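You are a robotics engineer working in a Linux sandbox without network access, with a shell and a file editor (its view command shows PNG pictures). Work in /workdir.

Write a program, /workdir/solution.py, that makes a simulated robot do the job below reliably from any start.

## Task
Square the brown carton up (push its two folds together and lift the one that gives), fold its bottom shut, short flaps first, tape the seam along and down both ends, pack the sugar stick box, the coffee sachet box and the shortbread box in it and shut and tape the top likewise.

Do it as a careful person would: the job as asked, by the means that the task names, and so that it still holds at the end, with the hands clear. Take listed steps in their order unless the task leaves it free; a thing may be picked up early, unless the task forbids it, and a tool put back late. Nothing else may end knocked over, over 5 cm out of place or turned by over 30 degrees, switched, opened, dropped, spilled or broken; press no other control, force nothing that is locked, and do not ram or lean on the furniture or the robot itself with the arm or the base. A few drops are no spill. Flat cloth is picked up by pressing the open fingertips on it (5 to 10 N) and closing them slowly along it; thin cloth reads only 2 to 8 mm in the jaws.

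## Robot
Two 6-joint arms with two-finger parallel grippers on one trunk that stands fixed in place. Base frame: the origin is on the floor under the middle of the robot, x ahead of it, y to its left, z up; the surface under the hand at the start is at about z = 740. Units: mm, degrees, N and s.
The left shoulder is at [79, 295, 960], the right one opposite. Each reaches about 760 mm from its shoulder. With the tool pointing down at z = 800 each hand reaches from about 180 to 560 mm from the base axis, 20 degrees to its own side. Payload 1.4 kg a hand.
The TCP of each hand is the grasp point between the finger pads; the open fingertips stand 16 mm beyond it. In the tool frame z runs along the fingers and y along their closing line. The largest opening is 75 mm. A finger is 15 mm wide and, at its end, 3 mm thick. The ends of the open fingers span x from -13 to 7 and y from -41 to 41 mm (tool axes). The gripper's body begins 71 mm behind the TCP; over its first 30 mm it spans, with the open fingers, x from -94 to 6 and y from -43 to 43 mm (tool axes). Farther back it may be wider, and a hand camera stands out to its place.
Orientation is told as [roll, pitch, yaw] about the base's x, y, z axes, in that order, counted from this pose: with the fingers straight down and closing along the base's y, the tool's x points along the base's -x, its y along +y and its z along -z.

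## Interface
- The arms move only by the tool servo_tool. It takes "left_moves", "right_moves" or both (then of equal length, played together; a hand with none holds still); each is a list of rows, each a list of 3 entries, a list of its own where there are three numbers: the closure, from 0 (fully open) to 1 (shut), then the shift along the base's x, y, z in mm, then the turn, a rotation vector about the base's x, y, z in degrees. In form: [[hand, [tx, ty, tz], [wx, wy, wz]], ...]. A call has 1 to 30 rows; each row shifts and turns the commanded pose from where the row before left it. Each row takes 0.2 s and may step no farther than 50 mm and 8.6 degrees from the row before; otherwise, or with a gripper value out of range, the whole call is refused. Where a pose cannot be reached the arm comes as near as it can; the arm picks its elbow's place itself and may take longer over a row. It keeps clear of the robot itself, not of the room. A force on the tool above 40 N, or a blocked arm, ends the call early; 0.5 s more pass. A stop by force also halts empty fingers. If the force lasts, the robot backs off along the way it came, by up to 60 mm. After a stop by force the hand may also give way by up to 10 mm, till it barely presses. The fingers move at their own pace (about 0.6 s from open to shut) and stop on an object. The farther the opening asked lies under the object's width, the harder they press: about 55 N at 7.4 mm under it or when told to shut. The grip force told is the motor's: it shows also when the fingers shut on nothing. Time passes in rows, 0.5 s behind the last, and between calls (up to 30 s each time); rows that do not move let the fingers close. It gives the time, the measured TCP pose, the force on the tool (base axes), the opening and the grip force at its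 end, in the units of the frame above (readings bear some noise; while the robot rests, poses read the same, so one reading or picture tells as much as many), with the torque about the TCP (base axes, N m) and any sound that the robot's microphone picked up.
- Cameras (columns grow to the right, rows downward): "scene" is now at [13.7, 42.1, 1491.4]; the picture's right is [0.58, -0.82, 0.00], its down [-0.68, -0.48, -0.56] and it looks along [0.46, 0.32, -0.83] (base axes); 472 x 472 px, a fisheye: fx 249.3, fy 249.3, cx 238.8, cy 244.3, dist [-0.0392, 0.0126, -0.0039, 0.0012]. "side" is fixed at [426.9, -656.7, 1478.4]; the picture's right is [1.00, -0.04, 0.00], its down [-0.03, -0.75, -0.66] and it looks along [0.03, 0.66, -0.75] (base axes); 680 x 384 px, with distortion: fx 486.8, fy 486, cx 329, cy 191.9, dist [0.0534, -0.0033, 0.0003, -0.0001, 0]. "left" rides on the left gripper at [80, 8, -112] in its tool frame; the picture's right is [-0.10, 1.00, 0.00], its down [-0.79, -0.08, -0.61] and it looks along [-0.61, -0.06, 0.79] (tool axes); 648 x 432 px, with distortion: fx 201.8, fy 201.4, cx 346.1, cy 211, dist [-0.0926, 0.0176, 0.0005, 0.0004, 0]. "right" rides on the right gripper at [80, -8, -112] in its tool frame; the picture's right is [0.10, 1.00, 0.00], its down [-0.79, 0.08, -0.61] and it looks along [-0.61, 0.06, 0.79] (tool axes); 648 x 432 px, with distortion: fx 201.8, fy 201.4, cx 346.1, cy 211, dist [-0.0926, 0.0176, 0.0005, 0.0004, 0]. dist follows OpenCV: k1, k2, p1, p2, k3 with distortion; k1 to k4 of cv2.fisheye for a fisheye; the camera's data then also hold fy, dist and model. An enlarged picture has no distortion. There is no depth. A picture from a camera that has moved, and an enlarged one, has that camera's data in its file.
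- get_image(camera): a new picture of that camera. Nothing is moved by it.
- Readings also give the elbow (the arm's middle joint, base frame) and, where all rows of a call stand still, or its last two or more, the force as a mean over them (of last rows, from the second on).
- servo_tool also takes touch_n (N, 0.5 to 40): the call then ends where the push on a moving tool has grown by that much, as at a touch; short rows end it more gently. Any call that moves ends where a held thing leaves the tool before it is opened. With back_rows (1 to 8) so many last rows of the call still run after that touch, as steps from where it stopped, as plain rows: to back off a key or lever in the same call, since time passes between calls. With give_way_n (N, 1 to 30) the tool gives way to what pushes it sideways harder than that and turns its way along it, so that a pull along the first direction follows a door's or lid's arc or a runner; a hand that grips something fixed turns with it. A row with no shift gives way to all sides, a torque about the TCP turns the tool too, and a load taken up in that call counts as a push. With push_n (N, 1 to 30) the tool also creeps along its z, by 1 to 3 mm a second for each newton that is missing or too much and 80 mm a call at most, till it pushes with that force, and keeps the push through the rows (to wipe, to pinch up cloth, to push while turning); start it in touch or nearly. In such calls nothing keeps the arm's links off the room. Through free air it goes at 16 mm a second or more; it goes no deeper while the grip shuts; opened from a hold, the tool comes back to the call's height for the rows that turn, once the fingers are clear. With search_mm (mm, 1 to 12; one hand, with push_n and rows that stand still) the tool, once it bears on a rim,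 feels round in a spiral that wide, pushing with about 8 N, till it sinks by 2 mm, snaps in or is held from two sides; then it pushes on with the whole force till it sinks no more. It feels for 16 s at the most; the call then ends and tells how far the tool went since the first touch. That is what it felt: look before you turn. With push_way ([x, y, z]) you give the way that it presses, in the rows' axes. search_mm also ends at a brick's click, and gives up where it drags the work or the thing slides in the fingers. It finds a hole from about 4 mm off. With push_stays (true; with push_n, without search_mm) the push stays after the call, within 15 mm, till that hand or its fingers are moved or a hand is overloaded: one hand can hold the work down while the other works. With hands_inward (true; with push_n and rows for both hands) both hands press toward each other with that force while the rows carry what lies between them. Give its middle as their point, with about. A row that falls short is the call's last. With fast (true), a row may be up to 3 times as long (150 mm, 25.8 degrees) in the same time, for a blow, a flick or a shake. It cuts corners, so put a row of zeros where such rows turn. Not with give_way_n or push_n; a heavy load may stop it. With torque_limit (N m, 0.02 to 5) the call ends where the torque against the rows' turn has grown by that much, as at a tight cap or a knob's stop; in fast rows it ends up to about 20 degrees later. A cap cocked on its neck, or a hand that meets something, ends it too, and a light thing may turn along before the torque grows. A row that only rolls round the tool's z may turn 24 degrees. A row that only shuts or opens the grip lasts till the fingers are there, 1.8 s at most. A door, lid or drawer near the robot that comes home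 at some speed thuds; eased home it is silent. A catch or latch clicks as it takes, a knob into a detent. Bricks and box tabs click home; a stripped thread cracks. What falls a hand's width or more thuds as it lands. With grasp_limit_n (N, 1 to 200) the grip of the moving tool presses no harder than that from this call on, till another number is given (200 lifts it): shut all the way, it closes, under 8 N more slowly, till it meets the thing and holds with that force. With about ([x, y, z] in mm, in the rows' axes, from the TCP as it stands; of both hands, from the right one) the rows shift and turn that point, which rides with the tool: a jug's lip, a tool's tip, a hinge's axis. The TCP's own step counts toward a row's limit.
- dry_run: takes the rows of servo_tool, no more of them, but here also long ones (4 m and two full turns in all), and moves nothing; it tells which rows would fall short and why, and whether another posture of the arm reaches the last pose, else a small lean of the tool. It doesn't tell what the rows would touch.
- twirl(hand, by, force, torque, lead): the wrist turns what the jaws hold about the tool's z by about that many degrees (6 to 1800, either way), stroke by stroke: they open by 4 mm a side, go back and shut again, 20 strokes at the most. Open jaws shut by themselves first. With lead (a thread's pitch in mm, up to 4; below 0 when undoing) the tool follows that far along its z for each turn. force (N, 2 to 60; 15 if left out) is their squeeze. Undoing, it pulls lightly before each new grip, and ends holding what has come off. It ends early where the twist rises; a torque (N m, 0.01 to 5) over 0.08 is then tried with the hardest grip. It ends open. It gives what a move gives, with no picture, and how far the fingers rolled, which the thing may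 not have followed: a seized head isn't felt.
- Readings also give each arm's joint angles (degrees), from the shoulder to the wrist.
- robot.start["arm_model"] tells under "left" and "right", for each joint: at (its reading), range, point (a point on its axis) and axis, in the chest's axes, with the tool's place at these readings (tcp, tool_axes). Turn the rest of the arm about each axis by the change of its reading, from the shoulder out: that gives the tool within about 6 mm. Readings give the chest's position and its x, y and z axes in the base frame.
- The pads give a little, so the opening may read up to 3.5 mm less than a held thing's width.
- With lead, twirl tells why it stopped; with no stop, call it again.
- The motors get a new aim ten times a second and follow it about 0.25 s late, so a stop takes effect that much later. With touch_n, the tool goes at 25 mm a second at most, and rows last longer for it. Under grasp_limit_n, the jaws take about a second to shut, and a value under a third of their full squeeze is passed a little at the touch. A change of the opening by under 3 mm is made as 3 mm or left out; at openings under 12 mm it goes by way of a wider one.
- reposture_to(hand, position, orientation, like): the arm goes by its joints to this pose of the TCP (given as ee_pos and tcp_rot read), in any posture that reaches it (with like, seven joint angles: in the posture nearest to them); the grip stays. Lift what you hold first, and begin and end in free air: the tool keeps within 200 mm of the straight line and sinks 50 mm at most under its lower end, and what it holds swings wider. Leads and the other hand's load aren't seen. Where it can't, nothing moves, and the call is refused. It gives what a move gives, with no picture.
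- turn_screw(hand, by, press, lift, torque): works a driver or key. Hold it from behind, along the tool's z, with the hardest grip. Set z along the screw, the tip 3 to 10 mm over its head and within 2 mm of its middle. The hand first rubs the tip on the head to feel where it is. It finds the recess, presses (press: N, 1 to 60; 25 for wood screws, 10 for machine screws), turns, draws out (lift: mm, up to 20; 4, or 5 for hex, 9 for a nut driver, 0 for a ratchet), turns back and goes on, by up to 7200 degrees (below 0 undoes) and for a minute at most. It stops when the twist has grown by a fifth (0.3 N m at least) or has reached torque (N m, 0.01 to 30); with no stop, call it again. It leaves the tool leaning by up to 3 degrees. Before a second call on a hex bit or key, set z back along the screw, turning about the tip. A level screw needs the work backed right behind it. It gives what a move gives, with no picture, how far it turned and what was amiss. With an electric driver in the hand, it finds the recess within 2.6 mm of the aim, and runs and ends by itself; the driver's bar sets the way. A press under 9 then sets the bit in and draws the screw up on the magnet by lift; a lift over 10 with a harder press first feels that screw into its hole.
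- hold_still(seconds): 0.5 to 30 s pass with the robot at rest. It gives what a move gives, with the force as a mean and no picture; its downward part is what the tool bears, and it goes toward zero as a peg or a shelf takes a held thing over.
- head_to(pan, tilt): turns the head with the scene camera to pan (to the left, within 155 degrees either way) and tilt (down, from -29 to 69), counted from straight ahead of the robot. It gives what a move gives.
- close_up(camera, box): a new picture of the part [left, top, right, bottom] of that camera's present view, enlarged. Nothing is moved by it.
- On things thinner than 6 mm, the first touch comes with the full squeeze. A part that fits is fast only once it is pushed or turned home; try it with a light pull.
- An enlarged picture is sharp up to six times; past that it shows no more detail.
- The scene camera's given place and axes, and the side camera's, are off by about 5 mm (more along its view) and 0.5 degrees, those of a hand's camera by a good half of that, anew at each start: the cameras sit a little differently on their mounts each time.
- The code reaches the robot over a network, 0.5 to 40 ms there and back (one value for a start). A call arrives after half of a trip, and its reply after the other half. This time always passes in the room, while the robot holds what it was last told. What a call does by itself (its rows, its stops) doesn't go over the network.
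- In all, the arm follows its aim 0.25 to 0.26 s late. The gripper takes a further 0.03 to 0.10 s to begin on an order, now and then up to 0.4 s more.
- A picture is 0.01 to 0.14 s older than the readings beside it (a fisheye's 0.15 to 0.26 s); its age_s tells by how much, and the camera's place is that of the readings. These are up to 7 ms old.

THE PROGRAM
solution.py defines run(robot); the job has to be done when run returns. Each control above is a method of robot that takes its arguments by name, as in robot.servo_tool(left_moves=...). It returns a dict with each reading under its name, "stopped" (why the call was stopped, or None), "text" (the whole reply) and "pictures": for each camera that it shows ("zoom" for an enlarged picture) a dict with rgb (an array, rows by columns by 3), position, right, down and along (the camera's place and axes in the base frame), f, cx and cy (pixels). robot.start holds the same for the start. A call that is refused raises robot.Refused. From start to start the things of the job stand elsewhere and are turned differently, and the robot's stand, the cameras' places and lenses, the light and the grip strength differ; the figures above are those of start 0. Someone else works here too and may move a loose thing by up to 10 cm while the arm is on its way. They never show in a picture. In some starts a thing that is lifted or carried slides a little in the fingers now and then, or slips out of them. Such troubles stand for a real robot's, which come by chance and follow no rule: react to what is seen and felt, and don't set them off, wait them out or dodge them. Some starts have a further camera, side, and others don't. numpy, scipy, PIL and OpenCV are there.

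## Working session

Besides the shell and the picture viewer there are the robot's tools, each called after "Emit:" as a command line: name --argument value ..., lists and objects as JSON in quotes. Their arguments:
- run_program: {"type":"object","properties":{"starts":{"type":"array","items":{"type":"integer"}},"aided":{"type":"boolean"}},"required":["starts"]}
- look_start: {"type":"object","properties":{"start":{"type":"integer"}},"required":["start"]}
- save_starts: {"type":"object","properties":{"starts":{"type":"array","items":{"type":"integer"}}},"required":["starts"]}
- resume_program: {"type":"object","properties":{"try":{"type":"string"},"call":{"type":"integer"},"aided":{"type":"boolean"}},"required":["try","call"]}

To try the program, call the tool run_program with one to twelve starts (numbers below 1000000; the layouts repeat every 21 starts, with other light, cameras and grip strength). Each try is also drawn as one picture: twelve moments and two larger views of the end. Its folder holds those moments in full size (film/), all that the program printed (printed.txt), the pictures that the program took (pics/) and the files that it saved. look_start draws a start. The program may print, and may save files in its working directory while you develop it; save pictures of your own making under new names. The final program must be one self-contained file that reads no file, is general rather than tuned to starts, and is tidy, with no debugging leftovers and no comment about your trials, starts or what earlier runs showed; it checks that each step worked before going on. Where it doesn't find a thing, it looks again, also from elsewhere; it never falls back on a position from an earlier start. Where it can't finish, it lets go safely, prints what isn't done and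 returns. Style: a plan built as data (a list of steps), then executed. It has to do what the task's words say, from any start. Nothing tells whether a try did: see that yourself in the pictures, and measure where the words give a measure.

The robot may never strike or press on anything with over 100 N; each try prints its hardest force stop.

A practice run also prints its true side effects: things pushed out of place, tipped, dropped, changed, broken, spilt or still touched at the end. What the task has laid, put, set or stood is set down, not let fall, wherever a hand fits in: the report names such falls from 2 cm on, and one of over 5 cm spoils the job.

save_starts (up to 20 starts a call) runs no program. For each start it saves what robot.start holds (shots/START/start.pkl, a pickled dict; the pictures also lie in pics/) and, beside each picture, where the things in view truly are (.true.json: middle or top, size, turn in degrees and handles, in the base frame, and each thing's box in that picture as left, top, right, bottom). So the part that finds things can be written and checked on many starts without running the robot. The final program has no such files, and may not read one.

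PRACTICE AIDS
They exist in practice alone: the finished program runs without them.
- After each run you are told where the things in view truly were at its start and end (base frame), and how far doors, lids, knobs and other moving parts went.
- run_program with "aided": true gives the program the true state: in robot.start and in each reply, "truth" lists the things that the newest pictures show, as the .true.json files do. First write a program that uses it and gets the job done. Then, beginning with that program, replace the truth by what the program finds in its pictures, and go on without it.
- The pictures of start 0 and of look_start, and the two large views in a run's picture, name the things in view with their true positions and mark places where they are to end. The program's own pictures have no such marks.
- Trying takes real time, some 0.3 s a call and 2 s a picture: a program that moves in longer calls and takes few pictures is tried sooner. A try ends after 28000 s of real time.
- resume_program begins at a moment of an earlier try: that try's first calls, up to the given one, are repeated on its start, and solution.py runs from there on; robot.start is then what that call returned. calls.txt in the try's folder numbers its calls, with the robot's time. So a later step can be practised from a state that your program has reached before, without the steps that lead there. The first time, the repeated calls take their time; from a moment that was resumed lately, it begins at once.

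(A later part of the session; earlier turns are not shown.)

```bash
cd /workdir; cat src/b_arms.py; cat src/f_run.py src/c_things.py
```

```text
# ---------------------------------------------------------------- the arms

JOINT_STOPS = np.array([[-148, -88, 14, -88, 2, -118.0], [173, 118, 175, 88, 178, 118]])
# an elbow that is nearly straight sways, so the last of its range is left unused
JOINT_LOW, JOINT_HIGH = JOINT_STOPS[0] + [0, 0, 17, 0, 0, 0], JOINT_STOPS[1]
JOINT_STIFFNESS = np.array([80, 80, 80, 15, 12, 10.0])
UPPER_ARM, FOREARM, WRIST_LINK = 264.0, np.array([245.0, 0.0, 60.0]), 74.0
WRIST_TO_TCP = np.array([44.0, 0.0, 166.3])
FLANGE = np.array([[0, 0, 1.0], [0, 1, 0], [-1, 0, 0]])
SHELF = Box(np.array([0, 0, 835.0]), np.eye(3), np.array([310, 1000, 44]))
TABLE_TOP = Box(np.array([700, 0, TABLE - 50]), np.eye(3), np.array([1040, 3000, 100]))


def likeness(q, others):
    """How alike the errors of an arm are at some joint angles and at others."""
    return np.exp(-.5 * (((q - others) / [45, 65, 65, 50, 80, 130]) ** 2).sum(-1))


class Arm:
    """Kinematics, errors, softness and bulk of one arm, and what it was last told."""

    def __init__(self, side):
        self.side, self.sign = side, -1 if side == 'left' else 1
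        self.base = np.array([60, -300.0 * self.sign, 960])
        self.pose = self.aim = None
        self.adrift = False
        self.offsets, self.postures, self.bumps = np.zeros(6), np.zeros((1, 6)), np.zeros((1, 6))
        self.unload()

    def unload(self):
        self.load, self.weight, self.mass_centre = np.zeros((0, 4)), 0.0, np.zeros(3)

    def chain(self, q):
        """The TCP's place and axes as they are read, and each joint's place and axis."""
        R = rot(Z, self.sign * q[0])
        places, axes = [self.base, self.base + R @ [20, 0, 0]], [self.sign * Z] + [R[:, 1]] * 3
        for angle, link in ((q[1], UPPER_ARM * Z), (q[2] - 90, FOREARM), (q[3], WRIST_LINK * X)):
            R = R @ rot(Y, angle)
            places.append(places[-1] + R @ link)
        axes.append(-self.sign * R[:, 2])
        R = R @ rot(Z, -self.sign * (q[4] - 90))
        axes.append(self.sign * R[:, 0])
        R = R @ rot(X, self.sign * q[5]) @ FLANGE
        return places[-1] + R @ WRIST_TO_TCP, R, np.array(places + places[-1:]), np.array(axes)

    def jacobian(self, q):
        """The TCP's shift and turn for a degree of each joint."""
        p, _, places, axes = self.chain(q)
        return np.c_[np.radians(np.cross(axes, p - places)), axes].T

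    def learn(self, postures, errors, spreads):
        """Model the hand's errors, measured at some postures, as offsets of the joints and a smooth rest."""
        self.postures, rest = np.array(postures), np.repeat([25, .8], 3)
        J = np.concatenate([self.jacobian(q) for q in postures])
        spread = 3 * J @ J.T + np.kron(likeness(self.postures[:, None], self.postures), np.diag(rest)) + block_diag(*spreads)
        weights = np.linalg.solve(spread, np.ravel(errors))
        self.offsets, self.bumps = 3 * J.T @ weights, weights.reshape(-1, 6) * rest

    def error(self, q):
        """The shift and turn from where the hand is read to where it truly is."""
        return self.jacobian(q) @ self.offsets + likeness(q, self.postures) @ self.bumps

    def pose_at(self, q, grip):
        return Pose(*self.chain(q)[:2], grip).moved(self.error(q))

    def joints(self, pose):
        """Joint angles that truly give a pose."""
        q = self.inverse(pose)
        for _ in range(2):
            q = self.inverse(pose.moved(-self.error(q)))
        return q

    def inverse(self, pose):
        """Joint angles at which a pose is read; beyond reach, the elbow's angle falls below its range."""
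        wrist = pose.p - pose.R @ WRIST_TO_TCP - self.base
        swing = heading(wrist)
        M = rot(Z, -swing) @ pose.R @ FLANGE.T
        pitch = wrapped(np.degrees(np.arctan2(-M[2, 0], M[0, 0])) - 60) + 60
        c, s = cos_sin(pitch)
        out, up = np.hypot(*wrist[:2]) - 20 - WRIST_LINK * c, wrist[2] + WRIST_LINK * s
        fore, span = np.linalg.norm(FOREARM), np.hypot(out, up)
        bend = np.arccos(np.clip((span ** 2 - UPPER_ARM ** 2 - fore ** 2) / (2 * UPPER_ARM * fore), -1, 1))
        lift = np.degrees(np.arctan2(out, up) - np.arctan2(fore * np.sin(bend), UPPER_ARM + fore * np.cos(bend)))
        elbow = np.degrees(bend + np.arctan2(FOREARM[2], FOREARM[0])) - max(0.0, span - UPPER_ARM - fore)
        return np.array([self.sign * swing, lift, elbow, pitch + 90 - lift - elbow,
                         90 - self.sign * np.degrees(np.arcsin(np.clip(M[1, 0], -1, 1))),
                         self.sign * np.degrees(np.arctan2(-M[1, 2], M[1, 1]))])

    def margin(self, pose):
        """Degrees left to the nearest joint limit."""
        q = self.joints(pose)
        return np.minimum(q - JOINT_LOW, JOINT_HIGH - q).min()

    def nearest(self, pose):
        """Joint angles within their ranges that give a pose, or nearly."""
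        def miss(q):
            near = self.pose_at(q, pose.grip)
            return np.r_[near.p - pose.p + (near.R - pose.R) @ TIP, 1.5 * turn_between(pose.R, near.R)]

        q = self.joints(pose)
        if (q > JOINT_LOW + 3).all() and (q < JOINT_HIGH - 3).all():
            return q
        fit = least_squares(miss, np.clip(q, JOINT_LOW + 4, JOINT_HIGH - 4), bounds=(JOINT_LOW + 3, JOINT_HIGH - 3), max_nfev=20)
        if np.linalg.norm(fit.fun) > 25:
            raise Trouble(f'the {self.side} hand cannot reach {pose.p.round()}')
        return fit.x

    def command(self, pose):
        """The aim beyond a pose that makes the soft joints exert the pose's wrench there."""
        q = self.nearest(pose)
        torque = np.r_[np.degrees(pose.wrench[:3]) / 1000, pose.wrench[3:]] @ self.jacobian(q)
        q = np.clip(q + np.degrees(torque / JOINT_STIFFNESS), *JOINT_STOPS + [[1], [-1]])
        return Pose(*self.chain(q)[:2], pose.grip)

    def firmly(self, pose, force, at=TIP, stretch=88.0):
        """A pose that exerts a force, or as much of it as the arm can without counting as blocked."""
        give = np.linalg.norm(self.command(pose.pushing(force / 2, at)).p - self.command(pose).p) * 2
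        return pose.pushing(force * stretch / max(give, stretch), at)

    def bearing(self, pose):
        return pose.pushing(self.weight * Z, self.mass_centre)

    def eased(self, pose, spot=np.zeros(3), spare=8.0):
        """The pose, tilted outward about a spot of the hand as far as it takes to reach it."""
        axis = np.cross(pose.p - self.base, Z)
        options = [placed(pose.p + pose.R @ spot, rot(axis, tilt) @ pose.R, spot, pose.grip) for tilt in range(0, 60, 2)]
        return next((option for option in options if self.margin(option) > spare), pose)

    def balls(self, q, grip):
        """Balls (x, y, z, radius) that cover the hand, its load and the arm."""
        pose, places = self.pose_at(q, grip), self.chain(q)[2]
        half = JAWS * (1 - grip) / 2
        finger = [(0, 1, 9, 8), (-8, 3, -8, 13), (-4, 4, -33, 12), (-35, 6, -33, 19), (-4, 4, -58, 12),
                  (-45, 5, -58, 21), (-80, 3, -60, 13)]
        hand = [(x, side * (half + y), z, r) for x, y, z, r in finger for side in (-1, 1)]
        hand += [(x, y, -86, 20) for x in (-78, -44, -10) for y in (-27, 0, 27)]
        hand += [(-44, 0, -130, 33), (88, -8 * self.sign, -122, 21), (35, 0, -130, 14)]
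        hand = np.r_[np.array(hand, float), self.load]
        elbow, bend, wrist = places[2:5]
        links = [(*wrist, 45), (*bend, 45)] + [(*(bend + (elbow - bend) * k), 42) for k in (.25, .5, .75, 1)]
        return np.r_[np.c_[pose.p + hand[:, :3] @ pose.R.T, hand[:, 3]], links]

    def gaps(self, path, grip, boxes, others=()):
        """How far the arm keeps, at each of some joint angles, from its base, from each box and from each group of other balls."""
        balls = np.array([self.balls(q, grip) for q in path])
        centres, radii = balls[..., :3], balls[..., 3]
        offset = centres - self.base
        column = np.hypot(np.maximum(np.hypot(offset[..., 0], offset[..., 1]) - 62, 0), np.maximum(offset[..., 2] - 30, 0))
        gaps = [column] + [box.distance(centres) for box in [SHELF, TABLE_TOP, *boxes]]
        gaps += [(np.linalg.norm(centres[:, :, None] - group[:, :3], axis=-1) - group[:, 3]).min(-1) - 25 for group in others]
        return (np.array(gaps) - radii).min(-1).T


def joint_line(start, end, step=4.0):
    return np.linspace(start, end, int(abs((end - start) * [2, 2, 1.5, 1, 1, .7]).max() / step) + 2)


def find_route(start, end, clear):
    """Joint angles from start to end, by a few random detours if the direct way is not clear."""
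    if clear(start, end):
        return [start, end]
    random = np.random.default_rng(0)
    trees = [[[start]], [[end]]]
    for attempt in range(600):
        grown, other = trees[attempt % 2], trees[1 - attempt % 2]
        branch = grown[random.integers(len(grown)) if attempt % 4 > 1 else 0]
        aim = other[0][0] if random.random() < .5 else branch[-1]
        via = branch[-1] + (aim - branch[-1]) * random.random() + random.normal(size=6) * random.uniform(4, 25)
        via = np.clip(via, JOINT_LOW + 8, JOINT_HIGH - 8)
        if not clear(branch[-1], via):
            continue
        grown.append(branch + [via])
        for meeting in sorted(other, key=lambda b: np.linalg.norm(b[-1] - via))[:2]:
            if clear(via, meeting[-1]):
                route = (grown[-1] + meeting[::-1])[::1 if attempt % 2 == 0 else -1]
                for i in range(len(route) - 2, 0, -1):
                    if clear(route[i - 1], route[i + 1]):
                        del route[i]
                return route
    return None


class Body:
    """Moves the two arms and keeps the latest readings."""

    def __init__(self, robot):
        self.robot, self.reading, self.sounds = robot, robot.start, ''
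        self.left, self.right = self.arms = Arm('left'), Arm('right')
        for arm in self.arms:
            self.resync(arm, 1 - self.opening(arm) / JAWS)

    def call(self, name, **arguments):
        try:
            reply = getattr(self.robot, name)(**arguments)
        except self.robot.Refused as refusal:
            raise Trouble(f'{name} was refused ({refusal})') from None
        if 'left_ee_pos' in reply:
            self.reading = reply
        self.sounds += ''.join(line for line in reply['text'].split('\n') if 'heard' in line)
        return reply

    def opening(self, arm):
        return self.reading[arm.side + '_grip_width']

    def read(self, arm):
        R = Rotation.from_euler('xyz', self.reading[arm.side + '_tcp_rot'], degrees=True).as_matrix() @ DOWN
        return Pose(np.array(self.reading[arm.side + '_ee_pos'], float), R, 1 - self.opening(arm) / JAWS)

    def measured(self, arm):
        hand = self.read(arm)
        return hand.moved(arm.error(arm.inverse(hand)))

    def balls(self):
        return np.concatenate([arm.balls(arm.inverse(self.read(arm)), self.read(arm).grip) for arm in self.arms])

    def resync(self, arm, grip):
        grip = float(np.clip(grip, 0, 1))
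        arm.pose, arm.aim, arm.adrift = self.measured(arm).gripping(grip), self.read(arm).gripping(grip), True

    def stay(self, name, **arguments):
        """Make a call that is to leave both hands where they are, and bring them back if it is stopped."""
        poses = {arm: [arm.pose] for arm in self.arms}
        if self.call(name, **arguments)['stopped']:
            for arm in self.arms:
                self.resync(arm, arm.aim.grip)
            self.move(poses)

    def wait(self, seconds):
        self.stay('hold_still', seconds=seconds)

    def anchor(self, arm):
        """Tell a hand its aim outright: rows only add to it, and after a stop it is known but roughly."""
        arm.adrift = False
        with suppress(Trouble):
            self.stay('reposture_to', hand=arm.side, position=arm.aim.p.tolist(), like=self.reading[arm.side + '_joint angles'],
                      orientation=Rotation.from_matrix(arm.aim.R @ DOWN).as_euler('xyz', degrees=True).tolist())

    def play(self, paths, step, turn, options):
        """Play the lists of poses in paths together; gives why it ended early, if it did, and at which pose."""
        rows, aims, stage = {arm: [] for arm in paths}, {arm: [arm.aim] for arm in paths}, []
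        for i in range(max(map(len, paths.values()))):
            goals = {arm: arm.command(path[min(i, len(path) - 1)]) for arm, path in paths.items()}
            steps = {arm: (goal.p - aims[arm][-1].p, turn_between(aims[arm][-1].R, goal.R)) for arm, goal in goals.items()}
            count = int(max(max(np.linalg.norm(d) / step, np.linalg.norm(w) / turn) for d, w in steps.values())) + 1
            stage += [i] * count
            for arm, (d, w) in steps.items():
                for _ in range(count):
                    rows[arm].append([float(goals[arm].grip), (d / count).tolist(), (w / count).tolist()])
                    aims[arm].append(Pose(aims[arm][-1].p + d / count, turned(w / count) @ aims[arm][-1].R, goals[arm].grip))
        for first in range(0, len(stage), 30):
            reply = self.call('servo_tool', **{arm.side + '_moves': rows[arm][first:first + 30] for arm in paths}, **options)
            row = re.search(r'row (\d+)', reply['stopped'] or '')
            last = min(first + (int(row[1]) if row else 30), len(stage))
            for arm in paths:
                arm.aim = aims[arm][last]
            if reply['stopped'] or 'out of reach' in reply['text']:
                for arm in self.arms if reply['stopped'] else paths:
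                    self.resync(arm, arm.aim.grip)
                return reply['stopped'] or 'a pose was out of reach', stage[last - 1]
        for arm, path in paths.items():
            arm.pose = path[-1]
        return None, None

    def move(self, paths, step=20.0, turn=7.0, **options):
        """Lead arms through their lists of poses, going on once, more slowly, after a stop.

        A stop relaxes both arms, so an idle one has to take up its push again."""
        idle = {arm: [arm.pose] for arm in self.arms if arm not in paths and arm.pose.wrench.any()}
        for pace in (step, step * .6):
            reason, stage = self.play(paths, pace, turn, options)
            if not reason:
                return
            if idle:
                self.play(idle, 20, 7, {})
            if 'left the tool' in reason:
                raise Slipped('the held thing has left the fingers')
            paths = {arm: path[min(stage + ('reach' in reason), len(path) - 1):] for arm, path in paths.items()}
        raise Trouble(reason)

    def go(self, arm, *path, **options):
        self.move({arm: path}, **options)

    def route(self, arm, goal, boxes):
        """Poses that take an arm to a goal clear of the boxes and of the other arm."""
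        other = self.arms[arm is self.left]
        others = [other.balls(q, other.aim.grip) for q in (other.inverse(other.aim), other.nearest(other.pose))]
        others.append(np.array([[*other.base + height * Z, 70] for height in (-50, 30)]))
        start, end, grip = arm.nearest(arm.pose), arm.nearest(goal), min(arm.pose.grip, goal.grip)
        at_ends = arm.gaps([start, end], grip, boxes, others)

        def clear(room, a, b):
            line = joint_line(a, b)
            need = (at_ends - 2 + abs(line[:, None] - [start, end]).max(-1, keepdims=True) / 2).min(1)
            return (arm.gaps(line, grip, boxes, others) > np.minimum(need, room)).all()

        corners = find_route(start, end, partial(clear, 22)) or find_route(start, end, partial(clear, 10))
        if corners is None:
            raise Trouble(f'no clear way for the {arm.side} hand')
        poses = [arm.pose_at(q, goal.grip) for a, b in zip(corners, corners[1:]) for q in joint_line(a, b, 7)[1:]]
        return [arm.bearing(pose) for pose in poses[:-1] + [goal]]

    def travel(self, arm, goal, boxes):
        self.go(arm, *self.route(arm, goal, boxes), step=35, turn=8.4)
        if arm.adrift:
            self.anchor(arm)
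TRIES = 5


def run(robot):
    job, steps, troubles = Job(robot), list(PLAN), Counter()
    while steps:
        step = steps[0]
        try:
            step.action(job)
            del steps[0]
        except Trouble as trouble:
            print(f'Could not {step.name}: {trouble}.')
            job.let_go()
            troubles[step] += 1
            if troubles[step] == TRIES:
                print('Not done:', ', '.join(step.name for step in dict.fromkeys(steps)) + '.')
                return
            steps[:0] = step.lead_up
    print('The carton is packed and taped.')


# ---------------------------------------------------------------- the goods and the tape gun

GOODS = {'sugar stick box': (125, 52, 36), 'coffee sachet box': (115, 54, 40), 'shortbread box': (135, 50, 34)}
GOODS_WEIGHT = 2.2
GUN_SIZE = np.array([307, 125, 58.0])
GUN_GRIP, GUN_ROLL, GUN_ROLLER, GUN_MASS = np.array([[-45, -19, 0], [37, 9.5, 0], [141.5, -50.5, 0], [30, 0, -3]])
GUN_WEIGHT, ROLLER_RADIUS = 4.0, 12.0
GUN_BALLS = np.array([(37 + 26 * c, 9.5 + 26 * s, 0, 32) for c, s in map(cos_sin, range(0, 360, 60))]
                     + [(u, -19, 0, 17) for u in (-138, -108, -78)] + [(130, -40, 0, 28), (100, -30, 0, 30)])
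FROM_BEHIND = rot(Y, -40) @ DOWN
FROM_AHEAD = rot(Y, -15) @ pointing(-Z, X)


def on_table(x, y, yaw, size):
    return Box(np.array([x, y, TABLE + size[2] / 2]), rot(Z, yaw), np.array(size, float))


def place_of(box):
    return [*box.centre[:2], heading(box.axes[:, 0])]


def gun_outline(centre, axes):
    """The roll, the tape from it round the roller, and the handle."""
    def drum(u, v, radius):
        return np.array([[u + radius * c, v + radius * s, w] for c, s in map(cos_sin, range(0, 360, 18)) for w in (-24, 28)])

    handle = Box(np.array([-88, -19, 0]), np.eye(3), np.array([130, 20, 28]))
    return [centre + part @ axes.T for part in (drum(*GUN_ROLL[:2], 53), np.r_[drum(*GUN_ROLLER[:2], 12), drum(48, -42, 1)], handle.points())]


def gun_grasp(gun, hold):
    return Pose(gun.centre + gun.axes @ GUN_GRIP, gun.axes @ hold)


def in_hand(points, hold):
    """Points of the gun in the axes of the hand that holds it."""
    return (points - GUN_GRIP) @ hold


def hanging(draw, lean):
    """The gun's axes, roller down, with its handle leaning toward the way it is drawn."""
    c, s = cos_sin(lean)
    u, v = -Z * c - draw * s, Z * s - draw * c
    return np.c_[u, v, np.cross(u, v)]
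```

```bash
cd /workdir; sed -n 290,346p src/e_job.py; cat sm.sh tk.sh pr.sh; ls runs | tail -20
```

```text
                self.travel(arm, arm.pose_at(posture, OPEN))
                body.wait(.5)
                views.append(self.eyes.hand_view(arm))
                hands.append(body.read(arm))
        self.park(arm)
        if np.linalg.norm(self.see_things() - before, axis=1).max() > 8:
            raise Trouble('a thing has been moved meanwhile')
        fit = self.eyes.calibrate_hand(arm, views, hands, self.carton, self.goods, self.gun)
        print('   hand', side, len(views), round(fit, 2), arm.offsets, np.linalg.norm([arm.error(q)[:3] for q in arm.postures], axis=1).round())
        body.resync(arm, OPEN)
        if fit < .6:
            raise Trouble(f'the {side} hand sees the things elsewhere than the head does')

    def best_grasp(self, box, leans, others):
        """The way and lean at which the left hand takes a box best, or None."""
        left, rated = self.left, []
        for way, lean in ((way, lean) for lean in leans for way in (1, -1)):
            pose = box_grasp(box, way, lean)
            reach = min(left.margin(pose.shifted(height * Z)) for height in (0, 70))
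            if reach > 6:
                room = left.gaps([left.joints(pose)], OPEN, others).min()
                rated.append((min(reach, 20) + 3 * min(room, 6) - abs(lean - PACKING_LEAN) / 10, room, way, lean))
        return max(rated)[2:] if rated and max(rated)[1] > -6 else None

    def others(self, name):
        return [box for box in self.obstacles() if box is not self.goods[name]]

    def squaring_place(self):
        """The nearest place of the flat carton at which both hands have room to square it up."""
        carton, nearest = self.carton, max(415, self.room.front + 100)
        return replace(carton, x=np.clip(carton.x, nearest, 450),
                       y=np.clip(carton.y, -240, -195), yaw=np.clip(carton.yaw, -80, -76))

    def work_space(self):
        """Boxes that cover the table where the carton is going to be handled, and where goods are to be towed."""
        carton, boxes = self.carton, []
        for box in self.goods.values():
            if self.best_grasp(box, LEANS, []) is None:
                way = heading(self.left.base - box.centre)
                boxes.append(on_table(*(box.centre + 100 * toward(way))[:2], way, (200, 130, 100)))
        if carton.corner < 60:
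            place = self.squaring_place()
            stages = [carton.between(place, k) for k in (0, .5, 1)]
            boxes += [on_table(stage.x, stage.y, stage.yaw, (LENGTH + WIDTH + 20, 290, 100)) for stage in stages]
            boxes.append(on_table(*place.at(-LENGTH)[:2], place.yaw, (90, 110, 100)))
            carton = place.standing_at(place.at(-WIDTH / 2 - 14))
        stages = [carton.between(FOLDING_PLACE, k) for k in (0, .5, 1)]
        return boxes + [on_table(stage.x, stage.y, stage.yaw, (LENGTH + 50, 280, 100)) for stage in stages]

    def well_placed(self, box, others):
        return (min(space.distance(box.points(4)).min() for space in self.work_space()) > 0
                and self.best_grasp(box, [PACKING_LEAN], others) is not None)

    def free_places(self, name):
        """Places for a box where it is out of the way and easy to take, the nearest first."""
        box, others, places = self.goods[name], self.others(name), []
        for x in np.arange(self.room.front + 50, 600, 25):
#!/bin/bash
# sm.sh PREFIX : only the unusual lines of the logs
for d in $(ls -d runs/${1}*); do echo "== $d"; grep -E "FAILED|!!|  stop|moved|NOT SEEN|Error|line |Not done|packed and|tape the|tint|  hand |calibrate \[" $d/log.txt | grep -v "^Could\|(448,-95) yaw -45 l86 r86 f90 b90 -> (4[67].,-[78].)" | cut -c1-150 | sed 's/  */ /g;s/\. / /g;s/\.\]/]/g;s/\[ /[/g;s/; the commanded.*//;s/l90 r90 f90 b90/shut/g' | awk '/tint/{m=99;for(i=2;i<=NF;i++){g=$i;gsub(/[^0-9-]/,"",g);if(g+0<m)m=g+0}; printf " tintmin %d\n",m;next}/ hand (left|right)/{m=0;split($0,p,"[");n=split(p[3],q," ");for(i=1;i<=n;i++)if(q[i]+0>m)m=q[i]+0; print " hand",$2,$3,$4,"max",m;next}/tape the (top|bottom):.*rr/{n=gsub(/r/,"r",$0); print $1,$2,$3,$6,$7,$9,n"r",gsub(/snap/,"")"snap";next}{print}' |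 awk '/^ (hand|tintmin|see [0-9]* calibrate)/{printf "%s;",$0;next}{print}'; done
#!/bin/bash
# tk.sh RUN a b [all]: track lines
awk -F'|' -v a=$2 -v b=$3 -v all=$4 '{split($1,w," "); if(w[1]>=a&&w[1]<=b){ if(all=="") print $1"|"$2"|"$4; else print $1"|"$3"|"$4}}' runs/$1/track.txt | sed 's/servo //;s/travel<travel/tr/;s/close look<look<//;s/  */ /g' | cut -c1-200
#!/bin/bash
# pr.sh [prefix] : log of the newest run(s)
for d in $(ls -d runs/${1:-$(ls runs | tail -1)}*); do echo "== $d"; cut -c1-190 $d/log.txt | sed 's/  */ /g;s/\. / /g;s/\.\]/]/g;s/\[ /[/g'; done
127_start12
127_start13
127_start14
127_start4
128_start11
129_start11
130_start11
130_start12
130_start14
130_start15
130_start16
130_start17
131_start12
132_start12
133_start12
133_start14
133_start17
133_start18
133_start19
133_start20
```

```bash
cd /workdir; ./sm.sh 133_start19 | cut -c1-220 | head -70
```

```text
== runs/133_start19
 see 9 calibrate [-1.4 0.1 3.6] [0.07, -0.33, -0.1]; hand left 12 0.89 max 13; hand right 12 0.91 max 12;13 #322 t=653 bottom: (445,-89) -35 18r 1snap
 tintmin 14; stop 465 stopped in row 2 (left hand): the arm was blocked
 stop 466 stopped in row 24 (left hand): the arm was blocked
 !! 466 ['push_flap:1270', 'fold_left_flap:1741'] stopped in row 24 (left hand): the arm was blocked; the comm
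FAILED fold the left top flap: stopped in row 24 (left hand): the arm was blocked
 see 479 carton moved (443,-78) yaw -41 l146 r22 -> (407,-39) yaw -42 l146 r22
 stop 539 stopped in row 2 (left hand): the arm was blocked
 stop 540 stopped in row 23 (left hand): the arm was blocked
 !! 540 ['push_flap:1270', 'fold_left_flap:1741'] stopped in row 23 (left hand): the arm was blocked; the comm
FAILED fold the left top flap: stopped in row 23 (left hand): the arm was blocked
 see 553 carton moved (440,-79) yaw -42 l146 r22 -> (409,-38) yaw -44 l146 r22
 stop 612 stopped in row 3 (left hand): the arm was blocked
 stop 613 stopped in row 20 (left hand): the arm was blocked
 !! 613 ['push_flap:1270', 'fold_left_flap:1741'] stopped in row 20 (left hand): the arm was blocked; the comm
FAILED fold the left top flap: stopped in row 20 (left hand): the arm was blocked
 see 626 carton moved (438,-79) yaw -43 l146 r22 -> (402,-38) yaw -45 l146 r22
 stop 686 stopped in row 3 (left hand): the arm was blocked
 stop 687 stopped in row 23 (left hand): the arm was blocked
 !! 687 ['push_flap:1270', 'fold_left_flap:1741'] stopped in row 23 (left hand): the arm was blocked; the comm
FAILED fold the left top flap: stopped in row 23 (left hand): the arm was blocked
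 see 700 carton moved (436,-80) yaw -43 l146 r22 -> (397,-36) yaw -44 l146 r22
 stop 760 stopped in row 2 (left hand): the arm was blocked
 stop 761 stopped in row 23 (left hand): the arm was blocked
 !! 761 ['push_flap:1270', 'fold_left_flap:1741'] stopped in row 23 (left hand): the arm was blocked; the comm
FAILED fold the left top flap: stopped in row 23 (left hand): the arm was blocked
Not done: fold the left top flap, fold the right top flap, fold the long top flaps, hold the top shut, take the tape gun to the top, tape the top, lay
```

```bash
cd /workdir; ./pr.sh 133_start19 | sed -n '/stand the carton top/,/FAILED/p' | cut -c1-200; grep -n "pack" runs/133_start19/track.txt | head -3;  ./tk.sh 133_start19 360 400 all
```

```text
17 #354 t=743 stand the carton top up: (435,-60) yaw -41 
 inside sugar stick box 0.0
 see 360 goods sug [-27.8 -25.2 0.3]
 see 367 carton (444,-67) yaw -46 TRUE (453,-68) yaw -46 
 inside sugar stick box 0.86
18 #380 t=800 pack the sugar stick box: (452,-67) yaw -46 [12.5 40.1 -19.8] yaw -0 tilt 90 
 inside coffee sachet box 0.0
 see 390 carton (445,-66) yaw -45 TRUE (452,-67) yaw -46 
 inside coffee sachet box 0.42
19 #401 t=841 pack the coffee sachet box: (452,-67) yaw -46 [53.2 -35.7 -25.8] yaw 1 tilt 0 
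 inside shortbread box 0.0
 inside shortbread box 0.71
20 #422 t=883 pack the shortbread box: (452,-68) yaw -45 [52.9 -33.9 11.2] yaw 0 tilt 0 
 see 432 gun err [-5.5 6.2 1.5]
21 #432 t=899 lay the tape gun ready: (452,-68) yaw -45 
 see 436 carton (446,-67) yaw -45 TRUE (452,-68) yaw -45 
 see 442 carton (443,-78) yaw -41 TRUE (450,-78) yaw -42 
 bend 0 22 2.8 [0 -0 4] 1.0
 stop 465 stopped in row 2 (left hand): the arm was blocked; the commanded pose is now the measured one
 stop 466 stopped in row 24 (left hand): the arm was blocked; the commanded pose is now the measured one
 !! 466 ['push_flap:1270', 'fold_left_flap:1741'] stopped in row 24 (left hand): the arm was blocked; the comm
FAILED fold the left top flap: stopped in row 24 (left hand): the arm was blocked; the commanded pose is now the measured one | 466 (439,-62) yaw -41 l104 r19
361:361 servo take_box<put_in<pack | (435,-60) yaw -41  | red[477,-417,769]58 sug[332,136,758]90 cof[494,152,760]-45 sho[437,260,757]-154 | l[294,110,793]74 r[263,-521,984]75
362:362 servo take_box<put_in<pack | (439,-62) yaw -43  | red[477,-417,769]58 sug[333,136,758]90 cof[494,152,760]-45 sho[437,260,757]-154 | l[304,109,793]74 r[263,-521,984]75
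363:363 servo take_box<put_in<pack | (440,-62) yaw -43  | red[477,-417,769]58 sug[333,136,758]90 cof[494,152,760]-45 sho[437,260,757]-154 | l[285,109,793]74 r[263,-521,984]75
360 goods | red[477,-417,769]58 sug[320,126,758]90 cof[494,152,760]-45 sho[437,260,757]-154 | l[294,112,837]75 r[263,-521,984]75
361 take_box<put_in<pack | red[477,-417,769]58 sug[332,136,758]90 cof[494,152,760]-45 sho[437,260,757]-154 | l[294,110,793]74 r[263,-521,984]75
362 take_box<put_in<pack | red[477,-417,769]58 sug[333,136,758]90 cof[494,152,760]-45 sho[437,260,757]-154 | l[304,109,793]74 r[263,-521,984]75
363 take_box<put_in<pack | red[477,-417,769]58 sug[333,136,758]90 cof[494,152,760]-45 sho[437,260,757]-154 | l[285,109,793]74 r[263,-521,984]75
364 take_box<put_in<pack | red[477,-417,769]58 sug[344,141,766]76 cof[494,152,760]-45 sho[437,260,757]-154 | l[318,111,767]75 r[263,-521,984]75
365 take_box<put_in<pack | red[477,-417,769]58 sug[319,145,766]88 cof[494,152,760]-45 sho[437,260,757]-154 | l[313,110,767]36 r[263,-521,984]75
366 take_box<put_in<pack | red[477,-417,769]58 sug[316,145,833]90 cof[494,152,760]-45 sho[437,260,757]-154 | l[312,110,835]36 r[263,-521,984]75
367 carton | red[477,-417,769]58 sug[316,145,833]90 cof[494,152,760]-45 sho[437,260,757]-154 | l[312,110,835]36 r[263,-521,984]75
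368 tr<put_in | red[477,-417,769]58 sug[461,155,1199]126 cof[494,152,760]-45 sho[437,260,757]-154 | l[476,134,1218]36 r[263,-521,984]75
369 tr<put_in | red[477,-417,769]58 sug[441,-35,1050]135 cof[494,152,760]-45 sho[437,260,757]-154 | l[461,-57,1063]36 r[263,-521,984]75
370 tr<put_in | red[477,-417,769]58? sug[427,-46,985]134 cof[494,152,760]-45 sho[437,260,757]-154 | l[450,-69,995]36 r[263,-521,984]75
371 put_in<pack | red[477,-417,769]58? sug[456,-56,859]134 cof[494,152,760]-45 sho[437,260,757]-154 | l[481,-81,864]36 r[263,-521,984]75
372 settle<set_box_down<put_in | red[477,-417,769]58? sug[470,-47,842]133 cof[494,152,760]-45 sho[437,260,757]-154 | l[494,-73,849]36 r[263,-521,984]75
373 settle<set_box_down<put_in | red[477,-417,769]58? sug[480,-39,801]133 cof[494,152,760]-45 sho[437,260,757]-154 | l[503,-66,808]36 r[263,-521,984]75
374 settle<set_box_down<put_in | red[477,-417,769]58? sug[476,-36,804]133 cof[494,152,760]-45 sho[437,260,757]-154 | l[497,-64,812]36 r[263,-521,984]75
375 set_box_down<put_in<pack | red[477,-417,769]58? sug[487,-49,781]134 cof[494,152,760]-45 sho[437,260,757]-154 | l[508,-78,786]36 r[263,-521,984]75
376 set_box_down<put_in<pack | red[477,-417,769]58? sug[489,-48,773]134 cof[494,152,760]-45 sho[437,260,757]-154 | l[499,-67,819]49 r[263,-521,984]75
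377 put_in<pack | red[477,-417,769]58? sug[489,-48,773]134 cof[494,152,760]-45 sho[437,260,757]-154 | l[449,-69,961]49 r[263,-521,984]75
378 tr<park | red[477,-417,769]58 sug[489,-48,773]134 cof[494,152,760]-45 sho[437,260,757]-154 | l[261,521,978]75 r[263,-521,984]75
379 carton | red[477,-417,769]58 sug[489,-48,773]134 cof[494,152,760]-45 sho[437,260,757]-154 | l[261,521,978]75 r[263,-521,984]75
380 shows_inside | red[477,-417,769]58 sug[489,-48,773]134 cof[494,152,760]-45 sho[437,260,757]-154 | l[261,521,978]75 r[263,-521,984]75
381 carton | red[477,-417,769]58 sug[489,-48,773]134 cof[494,152,760]-45 sho[437,260,757]-154 | l[261,521,978]75 r[263,-521,984]75
382 shows_inside | red[477,-417,769]58 sug[489,-48,773]134 cof[494,152,760]-45 sho[437,260,757]-154 | l[261,521,978]75 r[263,-521,984]75
383 goods | red[477,-417,769]58 sug[489,-48,773]134 cof[494,152,760]-45 sho[437,260,757]-154 | l[261,521,978]75 r[263,-521,984]75
384 goods | red[477,-417,769]58 sug[489,-48,773]134 cof[494,152,760]-45 sho[437,260,757]-154 | l[261,521,978]75 r[263,-521,984]75
385 tr<approach | red[477,-417,769]58 sug[489,-48,773]134 cof[494,152,760]-45 sho[437,260,757]-154 | l[487,158,842]75 r[263,-521,984]75
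386 goods | red[477,-417,769]58 sug[489,-48,773]134 cof[494,152,760]-45 sho[437,260,757]-154 | l[487,158,842]75 r[263,-521,984]75
387 take_box<put_in<pack | red[477,-417,769]58 sug[489,-48,773]134 cof[494,152,760]-45 sho[437,260,757]-154 | l[490,156,774]75 r[263,-521,984]75
388 take_box<put_in<pack | red[477,-417,769]58 sug[489,-48,773]134 cof[497,154,760]-45 sho[437,260,757]-154 | l[488,156,772]51 r[263,-521,984]75
389 take_box<put_in<pack | red[477,-417,769]58 sug[489,-48,773]134 cof[498,153,830]-45 sho[437,260,757]-154 | l[489,156,842]51 r[263,-521,984]75
390 carton | red[477,-417,769]58 sug[489,-48,773]134 cof[498,153,830]-45 sho[437,260,757]-154 | l[489,156,842]51 r[263,-521,984]75
391 tr<put_in | red[477,-417,769]58 sug[489,-48,773]134 cof[433,-88,1220]-58 sho[437,260,757]-154 | l[428,-73,1218]51 r[263,-521,984]75
392 tr<put_in | red[477,-417,769]58 sug[489,-48,773]134 cof[457,-80,988]-46 sho[437,260,757]-154 | l[451,-71,996]51 r[263,-521,984]75
393 put_in<pack | red[477,-417,769]58? sug[489,-48,773]134 cof[471,-107,847]-45 sho[437,260,757]-154 | l[463,-103,858]51 r[263,-521,984]75
394 settle<set_box_down<put_in | red[477,-417,769]58? sug[489,-48,773]134 cof[461,-120,827]-45 sho[437,260,757]-154 | l[453,-117,838]51 r[263,-521,984]75
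395 settle<set_box_down<put_in | red[477,-417,769]58? sug[489,-48,773]134 cof[457,-119,813]-45 sho[437,260,757]-154 | l[448,-115,825]51 r[263,-521,984]75
396 set_box_down<put_in<pack | red[477,-417,769]58? sug[489,-48,773]134 cof[463,-128,772]-45 sho[437,260,757]-154 | l[455,-125,784]51 r[263,-521,984]75
397 set_box_down<put_in<pack | red[477,-417,769]58? sug[489,-48,773]134 cof[463,-130,767]-45 sho[437,260,757]-154 | l[450,-116,823]64 r[263,-521,984]75
398 put_in<pack | red[477,-417,769]58? sug[489,-48,773]134 cof[463,-130,767]-45 sho[437,260,757]-154 | l[449,-69,960]64 r[263,-521,984]75
399 tr<park | red[477,-417,769]58 sug[489,-48,773]134 cof[463,-130,767]-45 sho[437,260,757]-154 | l[261,522,979]75 r[263,-521,984]75
400 carton | red[477,-417,769]58 sug[489,-48,773]134 cof[463,-130,767]-45 sho[437,260,757]-154 | l[261,522,979]75 r[263,-521,984]75
```

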